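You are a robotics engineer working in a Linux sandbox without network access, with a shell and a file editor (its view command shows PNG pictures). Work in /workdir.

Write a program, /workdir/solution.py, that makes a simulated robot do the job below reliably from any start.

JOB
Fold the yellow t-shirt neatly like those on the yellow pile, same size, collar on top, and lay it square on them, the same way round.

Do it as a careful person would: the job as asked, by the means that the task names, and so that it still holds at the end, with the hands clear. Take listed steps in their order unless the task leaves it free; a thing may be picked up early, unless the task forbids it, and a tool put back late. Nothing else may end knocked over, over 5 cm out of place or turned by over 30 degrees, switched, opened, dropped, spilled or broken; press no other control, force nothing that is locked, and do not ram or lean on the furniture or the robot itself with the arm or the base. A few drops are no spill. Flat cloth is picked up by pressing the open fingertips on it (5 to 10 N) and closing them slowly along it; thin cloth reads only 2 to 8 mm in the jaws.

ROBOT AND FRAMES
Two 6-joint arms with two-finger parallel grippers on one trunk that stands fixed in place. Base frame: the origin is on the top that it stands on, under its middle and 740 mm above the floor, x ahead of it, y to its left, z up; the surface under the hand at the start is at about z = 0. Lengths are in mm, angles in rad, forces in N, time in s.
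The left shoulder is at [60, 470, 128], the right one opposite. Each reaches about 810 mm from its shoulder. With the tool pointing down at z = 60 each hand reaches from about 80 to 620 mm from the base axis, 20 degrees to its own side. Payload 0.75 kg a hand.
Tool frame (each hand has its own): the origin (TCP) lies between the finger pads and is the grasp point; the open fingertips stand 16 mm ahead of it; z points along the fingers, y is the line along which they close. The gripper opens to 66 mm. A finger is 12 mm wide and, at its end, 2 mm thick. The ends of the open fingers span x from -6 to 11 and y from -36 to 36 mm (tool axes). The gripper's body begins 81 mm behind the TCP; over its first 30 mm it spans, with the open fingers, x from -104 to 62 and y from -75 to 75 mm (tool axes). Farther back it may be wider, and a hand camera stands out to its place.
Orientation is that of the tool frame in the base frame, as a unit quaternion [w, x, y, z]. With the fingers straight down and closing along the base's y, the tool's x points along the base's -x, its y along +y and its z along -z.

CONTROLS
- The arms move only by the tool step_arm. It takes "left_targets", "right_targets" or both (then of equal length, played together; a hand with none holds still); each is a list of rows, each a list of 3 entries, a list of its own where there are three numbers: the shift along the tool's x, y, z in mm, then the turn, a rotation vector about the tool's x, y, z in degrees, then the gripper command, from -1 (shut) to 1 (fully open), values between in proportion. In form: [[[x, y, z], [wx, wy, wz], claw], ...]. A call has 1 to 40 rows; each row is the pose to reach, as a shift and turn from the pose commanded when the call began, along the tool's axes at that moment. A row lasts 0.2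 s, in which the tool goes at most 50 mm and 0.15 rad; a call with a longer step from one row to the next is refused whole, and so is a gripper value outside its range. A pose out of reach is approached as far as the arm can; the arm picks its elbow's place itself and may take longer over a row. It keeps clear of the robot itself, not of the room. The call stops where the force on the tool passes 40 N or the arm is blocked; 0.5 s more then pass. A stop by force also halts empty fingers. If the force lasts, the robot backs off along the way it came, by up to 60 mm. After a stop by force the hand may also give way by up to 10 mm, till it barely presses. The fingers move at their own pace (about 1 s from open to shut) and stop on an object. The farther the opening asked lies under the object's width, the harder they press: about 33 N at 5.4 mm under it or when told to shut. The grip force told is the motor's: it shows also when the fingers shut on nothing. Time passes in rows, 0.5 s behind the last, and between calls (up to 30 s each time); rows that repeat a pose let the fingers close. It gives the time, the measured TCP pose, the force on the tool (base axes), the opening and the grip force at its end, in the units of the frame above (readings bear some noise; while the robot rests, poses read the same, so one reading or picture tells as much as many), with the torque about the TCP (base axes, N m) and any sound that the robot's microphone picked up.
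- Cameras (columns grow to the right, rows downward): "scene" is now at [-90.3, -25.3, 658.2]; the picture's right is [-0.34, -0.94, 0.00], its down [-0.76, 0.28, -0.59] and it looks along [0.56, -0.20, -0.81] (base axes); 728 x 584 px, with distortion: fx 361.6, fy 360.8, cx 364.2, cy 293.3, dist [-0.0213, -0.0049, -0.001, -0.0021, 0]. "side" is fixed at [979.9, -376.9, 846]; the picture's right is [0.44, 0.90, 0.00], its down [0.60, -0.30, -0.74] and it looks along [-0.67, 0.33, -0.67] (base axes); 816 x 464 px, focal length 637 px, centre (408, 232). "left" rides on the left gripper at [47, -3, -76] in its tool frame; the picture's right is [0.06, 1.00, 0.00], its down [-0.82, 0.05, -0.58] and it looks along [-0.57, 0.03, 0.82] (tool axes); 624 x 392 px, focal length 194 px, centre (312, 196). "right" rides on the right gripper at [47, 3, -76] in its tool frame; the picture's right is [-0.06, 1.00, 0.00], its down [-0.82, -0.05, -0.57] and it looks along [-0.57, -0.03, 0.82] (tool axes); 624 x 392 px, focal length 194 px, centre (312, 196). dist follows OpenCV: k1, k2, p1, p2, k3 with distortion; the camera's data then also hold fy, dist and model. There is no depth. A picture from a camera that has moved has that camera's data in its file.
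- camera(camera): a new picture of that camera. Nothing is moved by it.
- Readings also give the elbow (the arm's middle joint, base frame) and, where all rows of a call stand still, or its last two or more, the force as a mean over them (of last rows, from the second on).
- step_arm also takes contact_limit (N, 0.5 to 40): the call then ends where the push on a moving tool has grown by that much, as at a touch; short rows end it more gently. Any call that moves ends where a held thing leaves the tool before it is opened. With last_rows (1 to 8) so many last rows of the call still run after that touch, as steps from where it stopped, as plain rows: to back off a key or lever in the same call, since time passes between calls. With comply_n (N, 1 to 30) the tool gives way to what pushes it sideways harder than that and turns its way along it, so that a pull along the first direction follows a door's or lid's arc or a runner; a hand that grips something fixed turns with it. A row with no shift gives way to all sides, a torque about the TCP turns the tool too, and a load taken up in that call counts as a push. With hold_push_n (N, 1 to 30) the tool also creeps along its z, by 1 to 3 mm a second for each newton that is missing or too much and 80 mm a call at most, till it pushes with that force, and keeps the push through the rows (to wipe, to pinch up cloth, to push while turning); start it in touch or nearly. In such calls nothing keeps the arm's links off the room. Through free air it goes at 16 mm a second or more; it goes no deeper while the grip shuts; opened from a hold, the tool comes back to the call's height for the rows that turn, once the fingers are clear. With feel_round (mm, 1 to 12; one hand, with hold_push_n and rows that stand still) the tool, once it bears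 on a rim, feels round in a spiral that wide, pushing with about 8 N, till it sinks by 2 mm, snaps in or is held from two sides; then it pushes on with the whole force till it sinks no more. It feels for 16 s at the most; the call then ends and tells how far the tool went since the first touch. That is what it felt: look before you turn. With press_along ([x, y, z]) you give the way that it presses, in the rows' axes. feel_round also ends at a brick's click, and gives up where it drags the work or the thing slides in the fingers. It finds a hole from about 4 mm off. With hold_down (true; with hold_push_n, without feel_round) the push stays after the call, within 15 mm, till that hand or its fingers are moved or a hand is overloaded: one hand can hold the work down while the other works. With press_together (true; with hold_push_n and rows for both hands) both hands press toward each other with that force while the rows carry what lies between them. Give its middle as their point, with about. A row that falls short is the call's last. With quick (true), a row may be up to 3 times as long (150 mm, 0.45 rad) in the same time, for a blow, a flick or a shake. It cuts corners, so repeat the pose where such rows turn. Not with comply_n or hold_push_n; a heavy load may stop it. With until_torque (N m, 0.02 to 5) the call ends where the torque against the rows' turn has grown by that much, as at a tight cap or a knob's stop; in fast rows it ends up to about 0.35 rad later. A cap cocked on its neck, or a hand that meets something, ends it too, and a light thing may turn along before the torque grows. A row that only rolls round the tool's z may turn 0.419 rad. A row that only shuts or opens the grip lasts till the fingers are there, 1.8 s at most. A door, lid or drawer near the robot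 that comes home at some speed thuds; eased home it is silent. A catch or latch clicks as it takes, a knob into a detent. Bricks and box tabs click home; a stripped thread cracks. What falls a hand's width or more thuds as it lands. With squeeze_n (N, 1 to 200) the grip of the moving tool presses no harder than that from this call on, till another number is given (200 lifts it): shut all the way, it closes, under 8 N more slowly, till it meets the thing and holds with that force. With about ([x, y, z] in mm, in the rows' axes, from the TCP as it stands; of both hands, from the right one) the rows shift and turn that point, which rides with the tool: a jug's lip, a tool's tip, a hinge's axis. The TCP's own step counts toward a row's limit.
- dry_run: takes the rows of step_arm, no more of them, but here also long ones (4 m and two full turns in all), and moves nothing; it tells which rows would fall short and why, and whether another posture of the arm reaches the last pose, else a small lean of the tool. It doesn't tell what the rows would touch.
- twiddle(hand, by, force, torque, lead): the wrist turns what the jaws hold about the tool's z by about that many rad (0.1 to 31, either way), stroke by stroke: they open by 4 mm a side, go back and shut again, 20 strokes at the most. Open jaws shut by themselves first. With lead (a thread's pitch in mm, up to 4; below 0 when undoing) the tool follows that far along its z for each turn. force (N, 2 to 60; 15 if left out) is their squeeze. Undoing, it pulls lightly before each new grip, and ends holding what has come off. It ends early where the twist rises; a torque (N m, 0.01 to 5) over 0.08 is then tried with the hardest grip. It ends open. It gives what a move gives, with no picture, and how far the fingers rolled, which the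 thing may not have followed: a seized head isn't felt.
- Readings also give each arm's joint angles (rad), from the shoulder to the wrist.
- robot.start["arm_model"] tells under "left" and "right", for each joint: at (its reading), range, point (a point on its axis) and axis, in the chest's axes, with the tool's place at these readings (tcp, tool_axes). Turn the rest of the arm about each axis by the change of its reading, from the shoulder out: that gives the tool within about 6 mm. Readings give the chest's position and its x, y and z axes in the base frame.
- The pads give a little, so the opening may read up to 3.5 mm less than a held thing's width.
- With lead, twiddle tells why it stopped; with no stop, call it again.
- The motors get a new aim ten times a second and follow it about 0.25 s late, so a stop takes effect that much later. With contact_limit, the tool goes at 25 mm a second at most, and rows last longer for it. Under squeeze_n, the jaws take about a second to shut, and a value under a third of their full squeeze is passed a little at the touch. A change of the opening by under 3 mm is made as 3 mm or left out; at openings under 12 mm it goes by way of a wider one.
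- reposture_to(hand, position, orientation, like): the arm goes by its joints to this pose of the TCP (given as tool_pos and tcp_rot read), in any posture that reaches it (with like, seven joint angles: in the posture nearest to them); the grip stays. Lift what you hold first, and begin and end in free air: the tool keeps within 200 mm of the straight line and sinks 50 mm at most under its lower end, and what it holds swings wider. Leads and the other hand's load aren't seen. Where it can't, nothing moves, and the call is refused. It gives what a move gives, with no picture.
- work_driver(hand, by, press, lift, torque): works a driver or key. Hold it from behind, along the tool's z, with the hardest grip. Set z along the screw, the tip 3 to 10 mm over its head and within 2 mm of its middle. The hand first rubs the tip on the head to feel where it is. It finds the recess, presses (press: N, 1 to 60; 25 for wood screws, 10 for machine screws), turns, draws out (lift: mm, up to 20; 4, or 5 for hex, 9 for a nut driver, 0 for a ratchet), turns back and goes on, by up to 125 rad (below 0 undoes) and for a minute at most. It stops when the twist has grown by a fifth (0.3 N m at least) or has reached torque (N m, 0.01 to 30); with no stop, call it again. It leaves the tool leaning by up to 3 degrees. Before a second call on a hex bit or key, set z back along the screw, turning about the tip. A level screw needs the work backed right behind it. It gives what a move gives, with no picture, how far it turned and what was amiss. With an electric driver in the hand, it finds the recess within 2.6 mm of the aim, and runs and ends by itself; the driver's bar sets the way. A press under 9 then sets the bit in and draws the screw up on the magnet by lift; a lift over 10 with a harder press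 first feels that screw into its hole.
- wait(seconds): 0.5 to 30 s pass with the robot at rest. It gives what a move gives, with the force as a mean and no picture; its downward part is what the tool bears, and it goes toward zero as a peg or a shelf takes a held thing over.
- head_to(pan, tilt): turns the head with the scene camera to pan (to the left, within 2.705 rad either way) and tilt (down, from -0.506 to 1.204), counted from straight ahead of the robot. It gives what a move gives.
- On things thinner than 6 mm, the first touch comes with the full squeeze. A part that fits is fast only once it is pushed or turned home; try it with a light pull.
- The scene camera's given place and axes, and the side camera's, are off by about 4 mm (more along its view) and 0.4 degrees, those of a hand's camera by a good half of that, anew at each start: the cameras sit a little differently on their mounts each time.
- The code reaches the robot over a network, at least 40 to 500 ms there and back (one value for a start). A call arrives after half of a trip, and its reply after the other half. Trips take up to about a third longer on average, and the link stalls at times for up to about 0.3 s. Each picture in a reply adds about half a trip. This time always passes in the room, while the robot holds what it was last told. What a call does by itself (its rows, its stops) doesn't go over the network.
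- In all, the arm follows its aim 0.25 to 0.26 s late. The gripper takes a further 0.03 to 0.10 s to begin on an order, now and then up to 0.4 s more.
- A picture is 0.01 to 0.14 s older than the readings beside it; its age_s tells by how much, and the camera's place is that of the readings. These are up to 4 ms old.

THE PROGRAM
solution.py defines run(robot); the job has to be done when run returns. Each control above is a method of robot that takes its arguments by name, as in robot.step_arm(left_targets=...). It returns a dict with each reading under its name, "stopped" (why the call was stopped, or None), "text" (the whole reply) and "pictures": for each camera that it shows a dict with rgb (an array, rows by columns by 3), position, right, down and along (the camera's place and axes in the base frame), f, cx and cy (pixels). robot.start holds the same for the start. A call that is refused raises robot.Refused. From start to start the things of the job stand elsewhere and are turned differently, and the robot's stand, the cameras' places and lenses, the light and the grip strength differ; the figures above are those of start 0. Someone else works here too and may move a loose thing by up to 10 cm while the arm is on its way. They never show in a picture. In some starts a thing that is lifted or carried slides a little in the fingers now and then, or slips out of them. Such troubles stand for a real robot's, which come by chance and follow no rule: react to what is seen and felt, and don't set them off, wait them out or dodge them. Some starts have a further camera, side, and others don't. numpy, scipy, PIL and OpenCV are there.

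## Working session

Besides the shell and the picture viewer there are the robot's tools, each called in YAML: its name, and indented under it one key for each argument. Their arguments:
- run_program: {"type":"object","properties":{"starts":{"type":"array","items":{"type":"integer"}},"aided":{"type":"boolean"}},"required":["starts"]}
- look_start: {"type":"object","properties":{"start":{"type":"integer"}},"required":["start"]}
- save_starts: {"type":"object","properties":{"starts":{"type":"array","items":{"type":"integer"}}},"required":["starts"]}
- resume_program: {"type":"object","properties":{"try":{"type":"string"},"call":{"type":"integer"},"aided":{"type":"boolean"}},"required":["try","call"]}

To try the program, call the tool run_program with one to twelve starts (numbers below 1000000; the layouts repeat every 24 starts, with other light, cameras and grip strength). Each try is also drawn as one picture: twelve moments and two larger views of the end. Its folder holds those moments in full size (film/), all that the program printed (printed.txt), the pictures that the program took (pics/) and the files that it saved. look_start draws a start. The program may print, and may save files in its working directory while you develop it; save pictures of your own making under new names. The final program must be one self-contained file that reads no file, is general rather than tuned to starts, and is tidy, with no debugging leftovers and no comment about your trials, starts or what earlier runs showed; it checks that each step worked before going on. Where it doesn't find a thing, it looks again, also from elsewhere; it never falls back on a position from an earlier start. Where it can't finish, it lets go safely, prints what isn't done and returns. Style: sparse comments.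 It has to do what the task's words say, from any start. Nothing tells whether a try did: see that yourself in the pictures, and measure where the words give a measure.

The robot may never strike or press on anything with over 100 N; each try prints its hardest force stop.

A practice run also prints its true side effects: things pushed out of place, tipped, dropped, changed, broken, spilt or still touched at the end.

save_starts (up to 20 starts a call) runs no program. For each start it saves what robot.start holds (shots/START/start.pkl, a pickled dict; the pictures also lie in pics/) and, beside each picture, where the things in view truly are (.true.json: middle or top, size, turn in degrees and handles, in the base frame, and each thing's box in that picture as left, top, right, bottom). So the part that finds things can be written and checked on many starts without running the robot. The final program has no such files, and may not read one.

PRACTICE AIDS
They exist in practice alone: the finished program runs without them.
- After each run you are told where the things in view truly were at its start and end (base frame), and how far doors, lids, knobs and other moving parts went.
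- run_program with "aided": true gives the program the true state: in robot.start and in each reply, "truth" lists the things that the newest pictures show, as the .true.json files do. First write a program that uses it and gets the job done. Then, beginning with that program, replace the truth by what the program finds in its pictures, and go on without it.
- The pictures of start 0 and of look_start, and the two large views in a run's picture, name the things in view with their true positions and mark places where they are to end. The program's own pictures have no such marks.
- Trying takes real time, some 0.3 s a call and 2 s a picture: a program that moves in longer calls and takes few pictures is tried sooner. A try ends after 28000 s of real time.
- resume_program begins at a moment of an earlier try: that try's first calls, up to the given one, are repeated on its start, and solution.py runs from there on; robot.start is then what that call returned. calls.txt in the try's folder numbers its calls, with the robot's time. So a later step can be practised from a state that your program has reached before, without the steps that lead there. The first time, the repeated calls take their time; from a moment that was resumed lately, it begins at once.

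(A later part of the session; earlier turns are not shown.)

View /workdir/tmp/a.png

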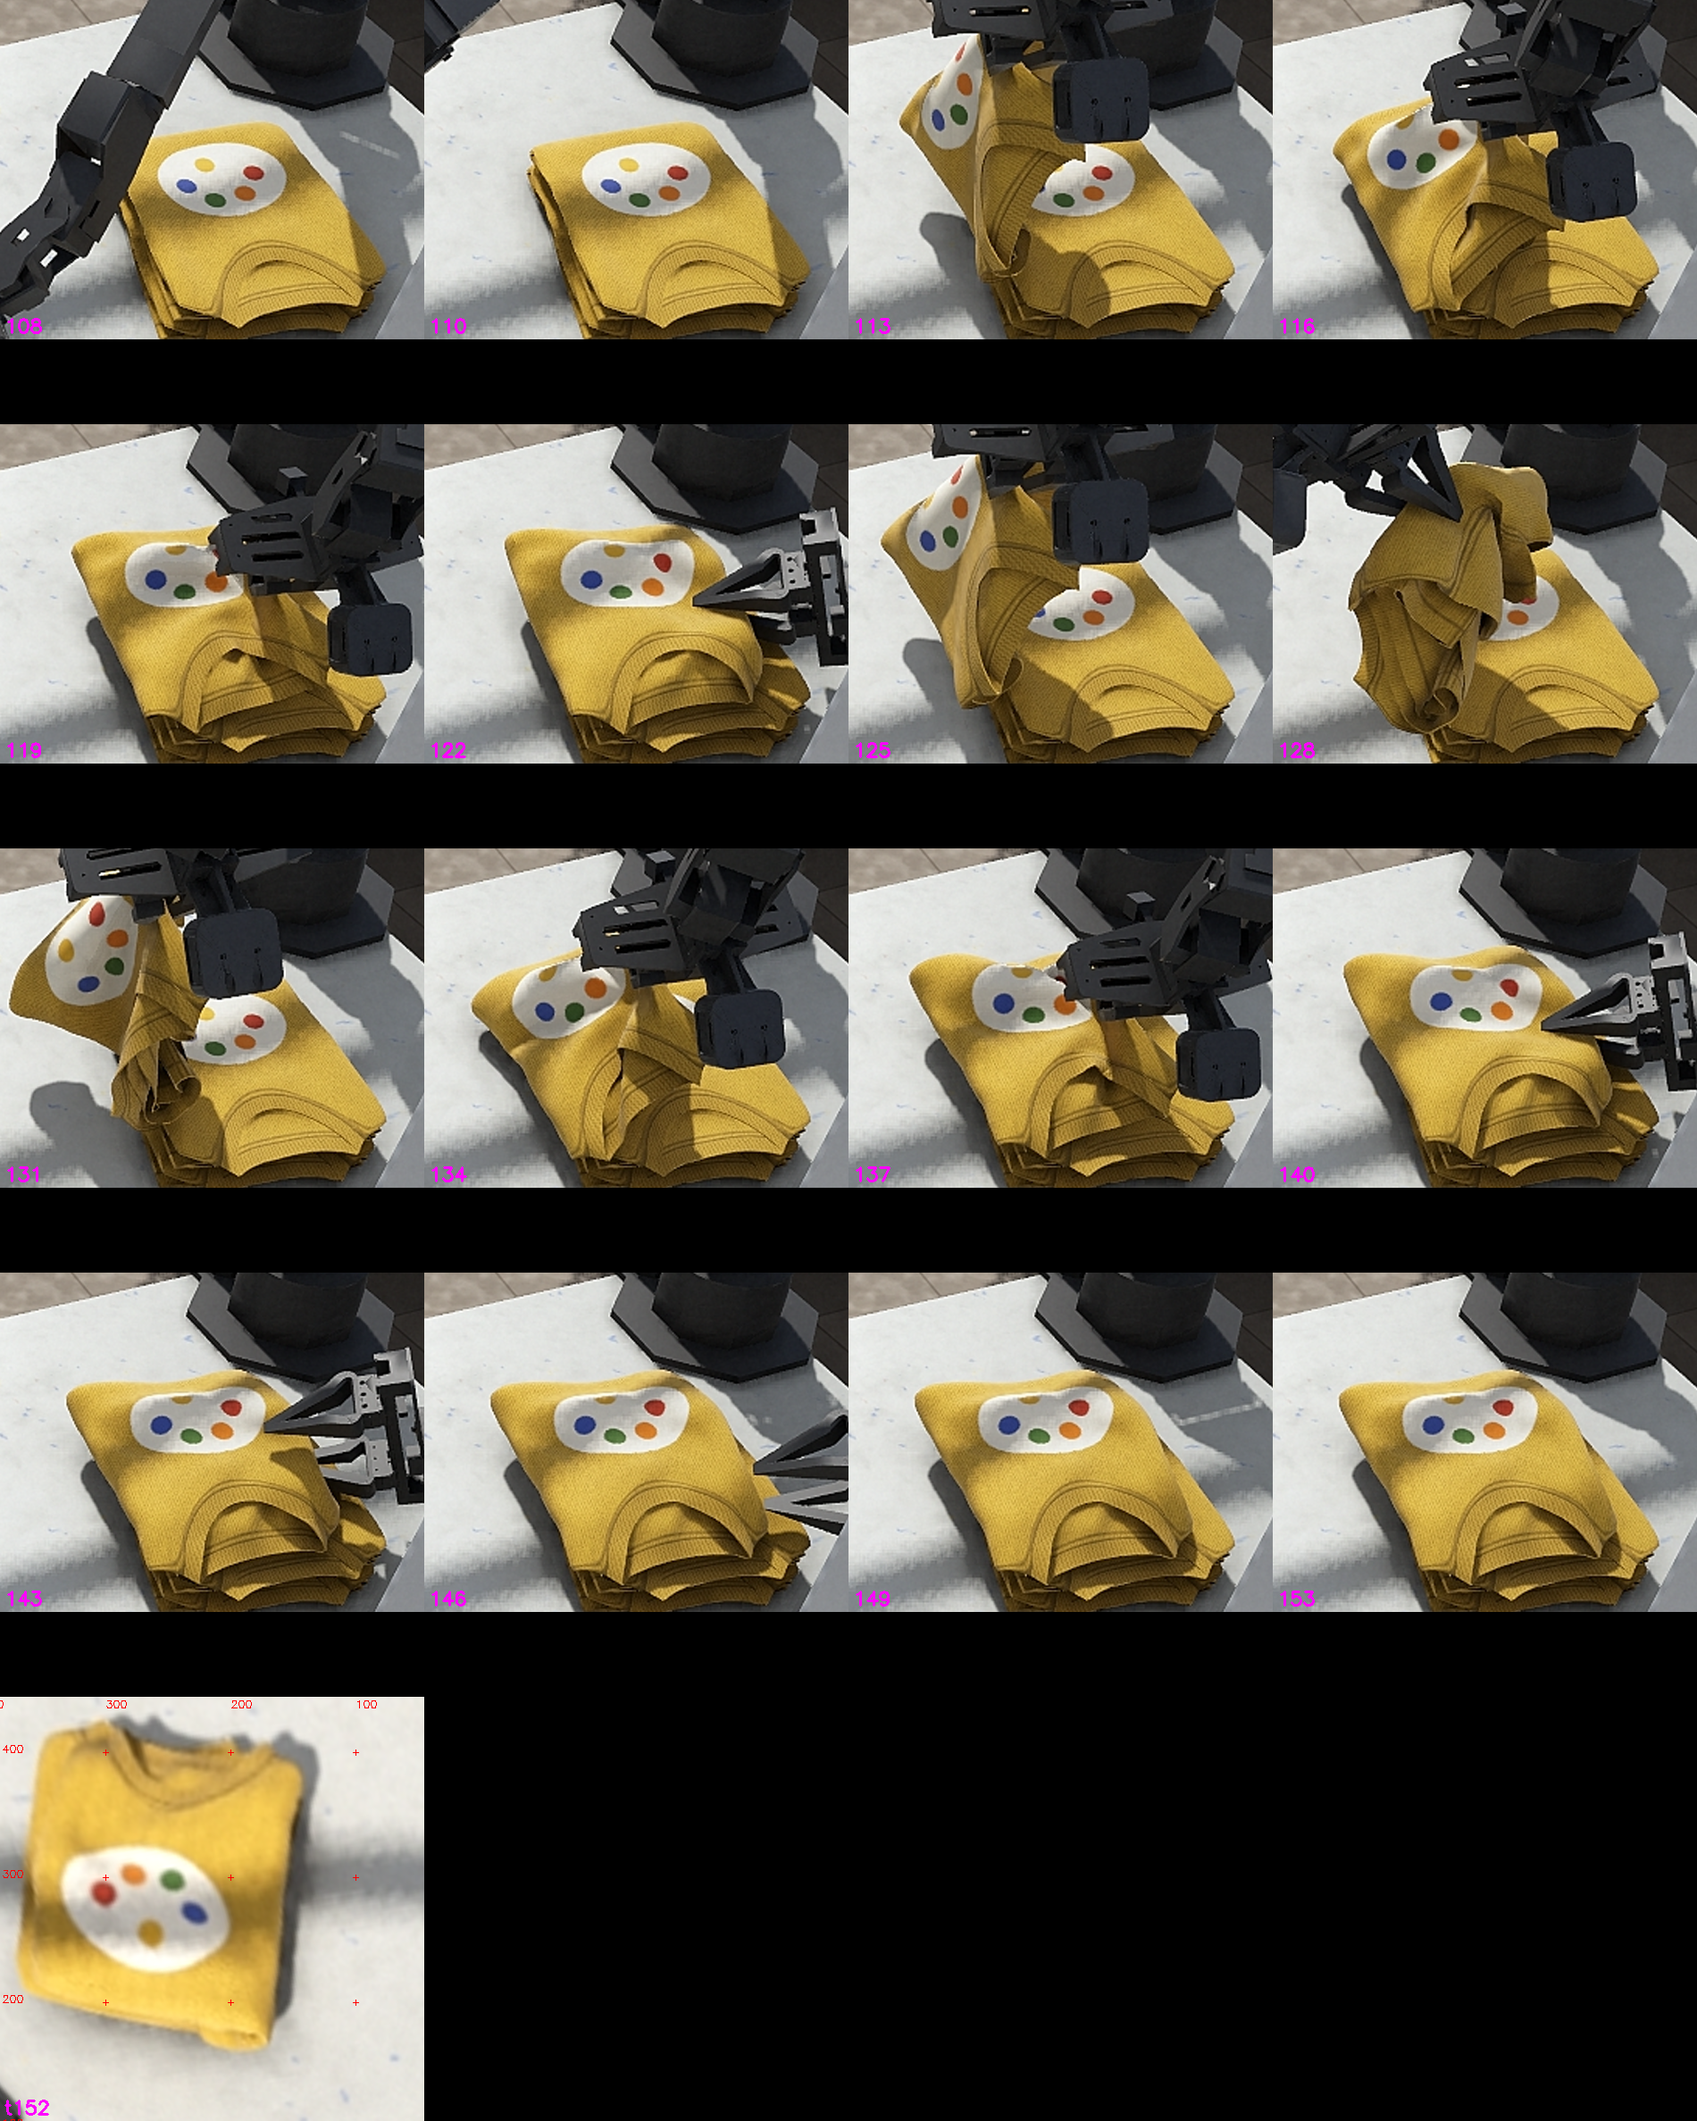

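```bash
cd /workdir; ls dev runs
```

```text
dev:
all.sh
dbg.py
e2.py
e3.py
e4.py
e5.py
e6.py
e7.py
f1.py
f2.py
f3.py
f4.py
fake.py
g1.py
h1.py
k.py
lg.sh
lib0.py
m_motion.py
m_task.py
m_vision.py
mk.sh
old_task_planB.py
old_task_sidesfirst.py
seq.sh
sh.py
tips.py
tv.py
vis.py
xp.py
zm.py

runs:
002_start3
003_start1
003_start3
004_start3
005_start3
006_start1
007_start1
008_start1
009_start1
010_start1
011_start2
012_start4
013_start4
014_start2
015_start2
016_start4
017_start4
018_start4
019_start4
```

```bash
cd /workdir/dev; cat m_motion.py m_vision.py
```

```text
import cv2
import numpy as np
from scipy import ndimage, optimize
from scipy.spatial.transform import Rotation

SIDE = {'left': 1, 'right': -1}
DOWN = np.diag([-1.0, 1.0, -1.0])
TIP = 16.0
UPPER_ARM, FOREARM, HAND = 305.94, 300.0, 216.0
REACH = 578.0


class Trouble(Exception):
    """A step did not work."""


def unit(degrees):
    return np.array([np.cos(np.radians(degrees)), np.sin(np.radians(degrees))])


def heading(vector):
    return float(np.degrees(np.arctan2(vector[1], vector[0])))


def at(xy, z):
    return np.array([xy[0], xy[1], z], float)


def turn(axis, degrees):
    return Rotation.from_rotvec(np.asarray(axis) / np.linalg.norm(axis) * degrees, degrees=True).as_matrix()


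def facing(yaw=0.0, pitch=0.0, roll=0.0):
    """Fingers down, then tips swung ahead by pitch and left by roll, all turned by yaw."""
    return Rotation.from_euler('ZXY', [yaw, roll, -pitch], degrees=True).as_matrix() @ DOWN


def shoulder(hand):
    return np.array([60.0, 470.0 * SIDE[hand], 128.0])


def wrist(hand, tip, rot):
    return tip - HAND * rot[:, 2] - shoulder(hand)


def leaned(hand, tip, rot):
    """The orientation nearest to rot in which the arm reaches tip."""
    for _ in range(60):
        arm = wrist(hand, tip, rot)
        over = np.linalg.norm(arm) - REACH
        if over <= 0:
            break
        rot = turn(np.cross(rot[:, 2], arm), min(1.2, 0.3 * over + 0.03)) @ rot
    return rot


def arm_angles(arm):
    """Waist, shoulder and elbow angles for a wrist at this offset from the shoulder."""
    elbow = np.arccos(np.clip((arm @ arm - UPPER_ARM ** 2 - FOREARM ** 2) / (2 * UPPER_ARM * FOREARM), -1, 1))
    inner = np.arctan2(FOREARM * np.sin(elbow), UPPER_ARM + FOREARM * np.cos(elbow))
    return np.array([np.arctan2(arm[1], arm[0]), np.arctan2(np.hypot(*arm[:2]), arm[2]) - inner, elbow])


def forearm(angles):
    upper = Rotation.from_euler('ZY', angles[:2]).as_matrix()
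    lower = Rotation.from_euler('ZY', [angles[0], angles[1] + angles[2]]).as_matrix()
    return UPPER_ARM * upper[:, 2] + FOREARM * lower[:, 2], lower


class Arms:
    """Moves the fingertips through base-frame waypoints (tip, orientation, opening)."""

    def __init__(self, robot):
        self.robot = robot
        self.reply = robot.start
        self.aim, self.sent, self.sense = {}, {}, {}
        for hand in SIDE:
            self.adopt(hand, self.opening(hand))

    def adopt(self, hand, opening):
        self.sent[hand] = self.pose(hand)
        self.aim[hand] = (*self.pose(hand), opening)
        self.sense[hand] = np.zeros(3)

    def pose(self, hand):
        rot = Rotation.from_quat(np.roll(self.reply[hand + '_tcp_rot'], -1)).as_matrix()
        return np.array(self.reply[hand + '_tool_pos']) + TIP * rot[:, 2], rot

    def tip(self, hand):
        return self.pose(hand)[0]

    def push(self, hand):
        return self.reply[hand + '_contact_force'][2]

    def opening(self, hand):
        return self.reply[hand + '_opening']

    def lead(self, hand, tip, rot):
        """The pose to command so that the soft joints, which trail their motion, come to this one."""
        arm = wrist(hand, tip, rot)
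        angles = arm_angles(arm)
        change = angles - arm_angles(wrist(hand, *self.aim[hand][:2]))
        sense = self.sense[hand] = np.clip(self.sense[hand] + np.clip(change / 0.012, -1, 1), -1, 1)
        load = (np.hypot(*arm[:2]) / 550) ** 2
        ahead = sense * [0.2, 0.45 + 0.7 * load, 0.45] - [0, 0.15 + 0.7 * load, 0]
        (old, old_rot), (new, new_rot) = forearm(angles), forearm(angles + np.radians(ahead))
        led = new_rot @ old_rot.T @ rot
        return tip + new - old + HAND * (led - rot)[:, 2], led

    def sample(self, ways, speed, rows):
        path = {hand: [] for hand in ways}
        here = {hand: self.aim[hand] for hand in ways}
        for points in zip(*ways.values()):
            there = {hand: [old if new is None else new for old, new in zip(here[hand], point)]
                     for hand, point in zip(ways, points)}
            spin = {hand: Rotation.from_matrix(here[hand][1].T @ there[hand][1]).as_rotvec() for hand in ways}
            count = max(rows, *(int(np.ceil(max(np.linalg.norm(there[hand][0] - here[hand][0]) / (0.2 * speed),
                                                np.linalg.norm(spin[hand]) / 0.125))) for hand in ways))
            for hand in ways:
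                (tip0, rot0, gap0), (tip1, _, gap1) = here[hand], there[hand]
                for part in np.arange(1, count + 1) / count:
                    tip = tip0 + part * (tip1 - tip0)
                    rot = rot0 @ Rotation.from_rotvec(part * spin[hand]).as_matrix()
                    path[hand].append((tip, leaned(hand, tip, rot), gap0 + part * (gap1 - gap0)))
            here = there
        return path

    def move(self, ways, speed=150.0, rows=1):
        """None in a waypoint keeps that entry; each leg takes at least so many rows."""
        path = self.sample(ways, speed, rows)
        for first in range(0, len(next(iter(path.values()))), 40):
            targets = {}
            for hand in ways:
                tip0, rot0 = self.sent[hand]
                targets[hand + '_targets'] = steps = []
                for aim in path[hand][first:first + 40]:
                    tip, rot = self.sent[hand] = self.lead(hand, *aim[:2])
                    self.aim[hand] = aim
                    steps.append([(rot0.T @ (tip - tip0 - TIP * (rot - rot0)[:, 2])).tolist(),
                                  Rotation.from_matrix(rot0.T @ rot).as_rotvec(degrees=True).tolist(),
                                  float(np.clip(aim[2] / 33 - 1, -1, 1))])
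            self.play(targets, ways)

    def play(self, targets, hands):
        steps = np.concatenate([np.diff([[[0] * 3] * 2] + [row[:2] for row in rows], axis=0)
                                for rows in targets.values()])
        long_rows = bool((np.linalg.norm(steps, axis=2) > [49.5, 8.5]).any())
        try:
            self.reply = self.robot.step_arm(**targets, **({'quick': True} if long_rows else {}))
            why = self.reply['stopped'] or next((key for key in self.reply if 'out of reach' in key), None)
        except self.robot.Refused as refusal:
            why = str(refusal)
        if why:
            for hand in hands:
                self.adopt(hand, self.aim[hand][2])
            raise Trouble(f'a move ended early ({why})')


CELL = 2.0
GRID = np.stack(np.meshgrid(np.arange(-40, 760, CELL), np.arange(-900, 900, CELL), indexing='ij'), -1)

# Half the outline of a flat t-shirt: distance from the hem, distance from the middle line.
HALF_OUTLINE = np.array([[0, 0], [0, 165], [264, 166], [252, 204], [342, 257], [391, 171], [424, 95], [434, 68],
                         [447, 55], [435, 30], [432, 0]], float)


class Frame:
    """A place and a heading on the table."""

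    def __init__(self, origin, yaw):
        self.origin, self.yaw = np.array(origin, float), float(yaw)
        self.axes = np.array([unit(yaw), unit(yaw + 90)])

    def __call__(self, along, across=0.0):
        return self.origin + np.array([along, across]) @ self.axes

    def local(self, points):
        return (points - self.origin) @ self.axes.T

    def moved(self, along, across=0.0, spin=0.0):
        return Frame(self(along, across), self.yaw + spin)

    def toward(self, other, part):
        return Frame(self.origin + part * (other.origin - self.origin), self.yaw + part * (other.yaw - self.yaw))


def project(camera, points):
    rays = points - np.asarray(camera['position'])
    depth = np.maximum(rays @ np.asarray(camera['along']), 1.0)
    x, y = rays @ np.asarray(camera['right']) / depth, rays @ np.asarray(camera['down']) / depth
    k1, k2, p1, p2, k3 = camera.get('dist', np.zeros(5))
    r = np.minimum(x * x + y * y, 3.0)
    gain = 1 + k1 * r + k2 * r ** 2 + k3 * r ** 3
    x, y = x * gain + 2 * p1 * x * y + p2 * (r + 2 * x * x), y * gain + p1 * (r + 2 * y * y) + 2 * p2 * x * y
    return np.stack([camera['cx'] + camera['f'] * x, camera['cy'] + camera.get('fy', camera['f']) * y], -1) - 0.5


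def yellow_map(camera, height):
    """Which cells of the grid, laid at this height, show yellow cloth."""
    pixels = project(camera, np.dstack([GRID, np.full(GRID.shape[:2], height)])).astype(np.float32)
    smooth = cv2.GaussianBlur(np.asarray(camera['rgb'], np.float32), (0, 0), 0.6)
    red, green, blue = cv2.split(cv2.remap(smooth, pixels, None, cv2.INTER_LINEAR))
    return ndimage.binary_opening(np.minimum(red, green) - blue > 0.32 * (red + 8))


class Patch:
    """One piece of yellow cloth as seen from above."""

    def __init__(self, cells):
        self.cells = ndimage.binary_fill_holes(cells)
        self.points = GRID[self.cells]
        self.area = len(self.points) * CELL ** 2
        self.middle = self.points.mean(0)
        self.edge = GRID[self.cells & ~ndimage.binary_erosion(self.cells)]
        holes, count = ndimage.label(ndimage.binary_fill_holes(self.cells & ~cells))
        motif = max((GRID[holes == k + 1] for k in range(count)), key=len, default=[])
        self.motif = motif.mean(0) if len(motif) * CELL ** 2 > 3000 else None

    def box(self, yaw, spread=25):
        """The tightest rectangle turned about like yaw: its centred frame and its length and width."""
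        best = None
        for angle in yaw + np.arange(-spread, spread + 0.1, 0.5):
            frame = Frame(self.middle, angle)
            low, high = np.percentile(frame.local(self.points[::3]), [2, 98], axis=0)
            if best is None or np.prod(high - low) < best[0]:
                best = np.prod(high - low), Frame(frame(*(low + high) / 2), angle), (high - low) / 0.96
        return best[1:]


def patches(camera, height):
    """The yellow pieces in view, largest first; pieces that touch are parted at their neck."""
    cells = yellow_map(camera, height)
    parts, count = ndimage.label(ndimage.binary_fill_holes(cells))
    found = []
    for k in np.flatnonzero(np.bincount(parts.ravel())[1:] * CELL ** 2 > 15000) + 1:
        depth = ndimage.distance_transform_edt(parts == k) * CELL
        cores, count = ndimage.label(depth > 0.5 * depth.max())
        if count > 1:
            owner = cores[tuple(ndimage.distance_transform_edt(cores == 0, return_indices=True)[1])]
            found += [Patch(cells & (parts == k) & (owner == j + 1)) for j in range(count)]
        else:
            found.append(Patch(cells & (parts == k)))
    return sorted(found, key=lambda patch: -patch.area)


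def outline_points():
    half = np.concatenate([np.linspace(a, b, int(np.linalg.norm(b - a) / 8) + 1, endpoint=False)
                           for a, b in zip(HALF_OUTLINE, HALF_OUTLINE[1:])])
    return np.vstack([half, half * [1, -1]])


def fit_shirt(patch, guesses, shown=lambda along, across: along > -1):
    """The frame at the middle of the hem, fitted by the part of the outline that shows, and the share that matches."""
    model = outline_points()
    model = model[shown(*model.T)]
    gap = (ndimage.distance_transform_edt(~patch.cells) - ndimage.distance_transform_edt(patch.cells)) * CELL

    def misfit(pose):
        points = pose[:2] + model @ Frame(pose[:2], pose[2]).axes
        return ndimage.map_coordinates(gap, ((points - GRID[0, 0]) / CELL).T, order=1, mode='nearest')

    fits = [optimize.least_squares(misfit, [*guess.origin, guess.yaw], loss='soft_l1', f_scale=3.0,
                                   x_scale=[4, 4, 1], max_nfev=40) for guess in guesses]
    best = min(fits, key=lambda fit: fit.cost)
    return Frame(best.x[:2], (best.x[2] + 180) % 360 - 180), float(np.mean(np.abs(best.fun) < 10))
```

```bash
cd /workdir/dev; cat m_task.py; echo ------; cat dbg.py; echo -----; cat f3.py; echo -----; cat f4.py; echo ------; cat h1.py; cat mk.sh
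```

```text
PILE_TOP = 42.0
FOLD_LINE = 86.0
CROSS_FOLD = 214.0
BENCH = Frame((275, -150), 70)
PINCH_GAP = 54.0
SKEW = 25.0
FIRST_SIDE = [(-10, 40, 0), (-75, 135, 5), (-140, 168, 10), (-100, 135, 15), (-55, 100, 20), (-15, 55, 20), (35, 12, 20)]
SECOND_SIDE = [(-10, 45, 0), (-90, 140, 5), (-185, 164, 15), (-170, 136, 25), (-130, 100, 30), (-77, 56, 32), (-22, 18, 32)]


class Job:
    def __init__(self, robot):
        self.robot = robot
        self.arms = Arms(robot)
        self.pan = None

    def picture(self, pan=0.15):
        if pan != self.pan:
            self.robot.head_to(pan=pan, tilt=1.0)
            self.pan = pan
        return self.robot.camera(camera='scene')['pictures']['scene']

    def park(self):
        aim = self.arms.aim
        self.arms.move({hand: [(at(aim[hand][0], max(110, aim[hand][0][2])), None, None),
                               (at((aim[hand][0][:2] + [290, 300 * side]) / 2, 220), None, None),
                               (at((290, 300 * side), 290), facing(), 36)] for hand, side in SIDE.items()}, 200)

    def press(self, spots, force):
        arms = self.arms
        rest = {hand: arms.push(hand) for hand in spots}
        depth = dict.fromkeys(spots, -6.0)
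        todo = list(spots)
        for _ in range(7):
            arms.move({hand: [(at(spots[hand], depth[hand]), None, None)] for hand in todo}, 50)
            lack = {hand: force + rest[hand] - arms.push(hand) for hand in spots}
            todo = [hand for hand in spots if lack[hand] > 2 and depth[hand] > -30]
            if not todo:
                break
            for hand in todo:
                depth[hand] -= float(np.clip(1.3 * lack[hand], 2, 10))

    def touch(self, grips, gap, force):
        self.arms.move({hand: [(at(spot, 90), rot, gap), (at(spot, 22), rot, gap)]
                        for hand, (spot, rot) in grips.items()}, 180)
        self.picture()
        self.press({hand: spot for hand, (spot, _) in grips.items()}, force)

    def pinch(self, grips, force):
        self.touch(grips, PINCH_GAP, force)
        self.arms.move({hand: [(None, None, 0)] for hand in grips}, rows=2)

    def slide(self, bundle, goal):
        arms = self.arms
        self.touch({'right': (bundle.origin, facing(bundle.yaw))}, 62, 5)
        arms.move({'right': [(at(goal.origin, arms.aim['right'][0][2]), facing(goal.yaw), None)]}, rows=14)
        self.park()

    def carry(self, grips, stations, speed=120.0, gap=None):
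        """Takes the hands through (frame, height, tilt) stations; grips places them in each."""
        ways = {}
        for frame, height, tilt in stations:
            for hand, (spot, rot) in grips(frame, tilt).items():
                ways.setdefault(hand, []).append((at(spot, height), rot, gap))
        self.arms.move(ways, speed)

    def fold_hem(self, shirt):
        def grips(frame, tilt=0.0):
            swing = turn(at(frame.axes[1], 0), -tilt)
            return {hand: (frame(0, 122 * side), swing @ facing(frame.yaw - 90 * side, 10)) for hand, side in SIDE.items()}

        line = shirt.moved(CROSS_FOLD)
        top = BENCH.moved(245)
        self.pinch(grips(line), 11)
        self.carry(grips, [(line, 50, 0), (Frame((line.origin + top.origin) / 2, line.yaw), 235, 10)])
        self.carry(grips, [(line.toward(top, 0.7), 240, 15), (top, 225, 20)], 150)
        self.carry(grips, [(BENCH.moved(215), 180, 20), (BENCH.moved(160), 150, 20), (BENCH.moved(90), 85, 20)])
        self.carry(grips, [(BENCH.moved(25), 12, 20)])
        self.carry(grips, [(BENCH.moved(25), 12, 20)], gap=30)
        self.carry(grips, [(BENCH, 32, 20), (BENCH, 80, 10)])
        self.park()

    def fold_side(self, shirt, side, points):
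        def grips(frame, tilt=0.0):
            return {'left': (frame(385), facing(frame.yaw, -18, -side * tilt)),
                    'right': (frame(250), facing(frame.yaw, 22, -side * tilt))}

        def path(*points):
            return [(line.moved(0, side * out), height, tilt) for out, height, tilt in points]

        line = shirt.moved(0, side * FOLD_LINE)
        self.pinch(grips(line), 13)
        self.carry(grips, path(*points[:3]))
        for point in points[3:]:
            self.carry(grips, path(point), 100)
        end, low, tilt = points[-1]
        self.carry(grips, path((end, low + 2, tilt)), gap=28)
        self.carry(grips, path((end + 30, low + 22, 20), (end + 30, 80, 10)))
        self.park()

    def scoop(self, way, depth):
        """way stands at the clamp point and heads out through the edge."""
        arms, hand = self.arms, 'left'
        rot = facing(way.yaw - 90, 0, -56)
        lower = 34 * rot[:, 1] * np.sign(rot[2, 1])
        arms.move({hand: [(at(way(depth + 25), 110) + lower, rot, 66), (at(way(depth + 22), 12) + lower, rot, 66)]}, 180)
        self.picture()
        rest, z = arms.push(hand), 2.0
        while z > -25:
            z -= 4
            arms.move({hand: [(at(way(depth + 22), z) + lower, rot, 66)]}, 50)
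            if arms.push(hand) - rest > 2.5:
                break
        z = arms.tip(hand)[2] - lower[2] - 6
        arms.move({hand: [(at(way(depth + 6), z) + lower, rot, 66)]}, 30)
        arms.move({hand: [(at(way(-15), z) + lower, rot, 66)]}, 45)
        arms.move({hand: [(at(way(-15), 14), rot, 0)]}, 50, rows=6)
        arms.move({hand: [(None, None, 0)]})

    def lay(self, stations, speed=100, gap=None):
        def grips(frame, tilt):
            return {'left': (frame.origin, facing(frame.yaw, -SKEW, -tilt))}

        self.carry(grips, stations, speed, gap)
------


import time, json, sys
T0=time.time(); LOG=open('log.txt','w'); HOV=open('hover.txt','w'); CAMS={}
np.set_printoptions(precision=1,suppress=True)
def log(*a): print(*a,file=LOG,flush=True)
Frame.__repr__=lambda s:f'<{s.origin} {s.yaw:.1f}>'
_play=Arms.play
def play(s,targets,hands):
    f=sys._getframe(2)
    if f.f_code.co_name=='carry': f=f.f_back
    tag=f.f_code.co_name
    try: _play(s,targets,hands)
    finally:
        r=s.reply
        log(f"{tag} t{r['t']:.1f} w{time.time()-T0:.0f}",*[f"| {h[0]} {s.aim[h][0].round().astype(int)} e{(s.tip(h)-s.aim[h][0]).round().astype(int)} F{np.round(r[h+'_contact_force']).astype(int)} op {r[h+'_opening']} {r[h+'_gripper_force']:.0f}" for h in hands],r['stopped'] or '')
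        extra=[l for l in r['text'].split('\n') if not l.startswith(('t:','left_','right_','chest','head','truth')) and 'allow a turn' not in l]
        if extra: log('   ',extra)
        for t in r.get('truth',[]):
            if t['name']=='yellow t-shirt':
                q=np.array(t['own_corners']+[t['neck']]).astype(int)
                if np.abs(q-getattr(s,'lastq',0)).max()>3: log('      T',q.tolist(),t['top_z']); s.lastq=q
    for c in CAMS.get(tag,()):
        try: s.robot.camera(camera=c)
        except s.robot.Refused: pass
Arms.play=play
_picture=Job.picture
def picture(s,*a,**k):
    c=_picture(s,*a,**k); s.n=getattr(s,'n',0)+1
    import pickle; pickle.dump((sys._getframe(1).f_code.co_name,c,{h:s.arms.pose(h)+(s.arms.opening(h),) for h in SIDE}),open(f'view{s.n:02d}.pkl','wb'))
    return c
Job.picture=picture
def resumed(robot):
    if 'left_tool_pos' not in robot.start: robot.start=robot.wait(seconds=0.5)
    J=Job(robot); A=J.arms
    for h,k in SIDE.items():
        p=np.array([290,300.*k,290])
        if np.linalg.norm(A.tip(h)-p)<25:
            A.aim[h]=(p,facing(),A.aim[h][2]); A.sense[h]=np.array([0,0,-1.]); A.sent[h]=A.lead(h,p,facing())
    return J
-----
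def prof(s,p,us):
    L=s.local(p.points); return [(u,int(L[abs(L[:,0]-u)<8,1].min(initial=0)),int(L[abs(L[:,0]-u)<8,1].max(initial=0))) for u in us],'u',[(v,int(L[abs(L[:,1]-v)<8,0].min(initial=999)),int(L[abs(L[:,1]-v)<8,0].max(initial=0))) for v in (-70,0,70)]
def run(robot):
    CAMS.update(fold_side=['side'],fold_hem=['side'],scoop=['left'],lay=['side'])
    J=Job(robot); J.park()
    def see(z=3): return patches(J.picture(0.15),z)
    pile=patches(J.picture(0.15),42)[1]; pb,ps=pile.box(0,44); P=Frame(pile.motif,pb.yaw+1).moved(44); log('pile',P,ps)
    def mine(z=3): return max(see(z),key=lambda p:np.linalg.norm(p.middle-P.origin))
    p=mine(); s,q=fit_shirt(p,[Frame(p.middle,a).moved(-230) for a in (-30,0,30)]); log('shirt',s,q)
    J.fold_hem(s)
    p=mine(6); s,q=fit_shirt(p,[Frame(p.motif,70).moved(-294)],lambda u,v:u>235); log('half',s,q,s.local(p.motif),prof(s,p,(235,300,390)))
    if q<.7: return
    J.fold_side(s,1,0)
    p=mine(8); s,q=fit_shirt(p,[Frame(p.motif,70).moved(-294)],lambda u,v:(u>235)&(v<60)); log('third',s,q,s.local(p.motif),prof(s,p,(235,300,390)))
    if q<.7: return
    J.fold_side(s,-1,6)
    p=mine(15); b,sz=p.box(70); log('bundle',b,sz,b.local(p.motif),prof(b,p,(-90,0,80)))
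    if sz[1]>220: return
    J.slide(b,Frame((310,-120),5))
    p=mine(15); b,sz=p.box(5); log('bundle',b,sz,b.local(p.motif),prof(b,p,(-90,0,80)))
    if sz[1]>220: return
    J.scoop(b.moved(0,sz[1]/2-78,75),80)
    J.lay(b.moved(0,sz[1]/2-78,75),P.moved(0,sz[1]/2-78,75),110)
    J.picture(0.15); robot.camera(camera='side')
-----
def prof(s,p,us):
    L=s.local(p.points); return [(u,int(L[abs(L[:,0]-u)<8,1].min(initial=0)),int(L[abs(L[:,0]-u)<8,1].max(initial=0))) for u in us],'u',[(v,int(L[abs(L[:,1]-v)<8,0].min(initial=999)),int(L[abs(L[:,1]-v)<8,0].max(initial=0))) for v in (-70,0,70)]
def byfold(p,yaw):
    f=Frame(p.motif,yaw); L=f.local(p.edge); L=L[(L[:,0]<-50)&(L[:,1]>-140)&(L[:,1]<min(140,L[:,1].max()-35))]
    return Frame(p.motif,yaw-np.degrees(np.polyfit(L[:,1],L[:,0],1)[0])).moved(-294)
def run(robot):
    CAMS.update(fold_side=['scene'],fold_hem=['side'],scoop=['left'],lay=['side'])
    J=resumed(robot)
    def see(z=3):
        c=dict(J.picture()); c['position']=np.array(c['position'])+[-7,5,0]; return patches(c,z)
    P=Frame((281.8,263.1),-9)
    def mine(z=3): return max(see(z),key=lambda p:np.linalg.norm(p.middle-P.origin))
    p=mine(8); s=byfold(p,70); log('half',s,prof(s,p,(235,300,390)))
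    J.fold_side(s,1,FIRST_SIDE); CAMS.update(fold_side=['side'])
    p=mine(10); s=byfold(p,70); log('third',s,prof(s,p,(235,300,390)))
    if s.local(p.points)[:,1].max()>125: return
    J.fold_side(s,-1,SECOND_SIDE)
    p=mine(15); b,sz=p.box(70); log('bundle',b,sz,b.local(p.motif),prof(b,p,(-90,0,80))); robot.camera(camera='side')
    if sz[1]>220: return
    J.slide(b,Frame((310,-120),5))
    p=mine(15); b,sz=p.box(5); log('bundle',b,sz,b.local(p.motif),prof(b,p,(-90,0,80)))
    if sz[1]>220: return
    J.scoop(b.moved(0,sz[1]/2-78,75),80)
    J.lay(b.moved(0,sz[1]/2-78,75),P.moved(0,sz[1]/2-78,75),110)
    J.picture(0.15); robot.camera(camera='side')
------
def prof(s,p,us):
    L=s.local(p.points); return [(u,int(L[abs(L[:,0]-u)<8,1].min(initial=0)),int(L[abs(L[:,0]-u)<8,1].max(initial=0))) for u in us],'u',[(v,int(L[abs(L[:,1]-v)<8,0].min(initial=999)),int(L[abs(L[:,1]-v)<8,0].max(initial=0))) for v in (-70,0,70)]
def trial(J,c,g):
    T=PILE_TOP
    J.lay([(c.moved(0,-30),55,40),(c.moved(0,-75),190,5)])
    J.lay([(g.moved(0,-125),190,0)],130)
    def down():
        J.lay([(g.moved(0,-105),T+112,-5),(g.moved(0,-55),T+72,-5)])
        J.lay([(g.moved(0,-10),T+30,0)])
        J.lay([(g,T+16,65)])
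    def up(): J.lay([(g.moved(0,-30),T+65,40),(g.moved(0,-125),190,0)])
    down(); up()
    J.lay([(g.moved(30,-110,-55),190,-48)])
    J.lay([(g.moved(0,-125),190,-8)])
    down()
    J.lay([(g,T+28,62)],gap=44)
    J.lay([(g.moved(60,25),T+28,60)],70)
    J.lay([(g.moved(135,65),T+28,58),(g.moved(150,110),T+28,50),(g.moved(150,110),T+100,25)],70)
    J.park()
def run(robot):
    CAMS.update(lay=['side','scene'])
    J=resumed(robot)
    def see(z=3):
        c=dict(J.picture()); c['position']=np.array(c['position'])+[-7,5,0]; return patches(c,z)
    P=Frame((281.8,263.1),-9)
    def mine(z=3): return max(see(z),key=lambda p:np.linalg.norm(p.middle-P.origin))
    p=mine(15); b,sz=p.box(70); log('bundle',b,sz,b.local(p.motif),prof(b,p,(-90,0,80)))
    J.slide(b,Frame((310,-125),15))
    p=mine(15); b,sz=p.box(15); log('bundle',b,sz,b.local(p.motif),prof(b,p,(-90,0,80)));robot.camera(camera='side')
    c=b.moved(0,sz[1]/2-74)
    J.scoop(c.moved(0,0,90-SKEW),82); J.picture(); robot.camera(camera='side')
    trial(J,c,P.moved(0,sz[1]/2-74))
    J.picture(); robot.camera(camera='side')
cd /workdir; cat dev/m_motion.py dev/m_vision.py dev/m_task.py dev/dbg.py dev/$1.py > solution.py; python3 -m py_compile solution.py
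```

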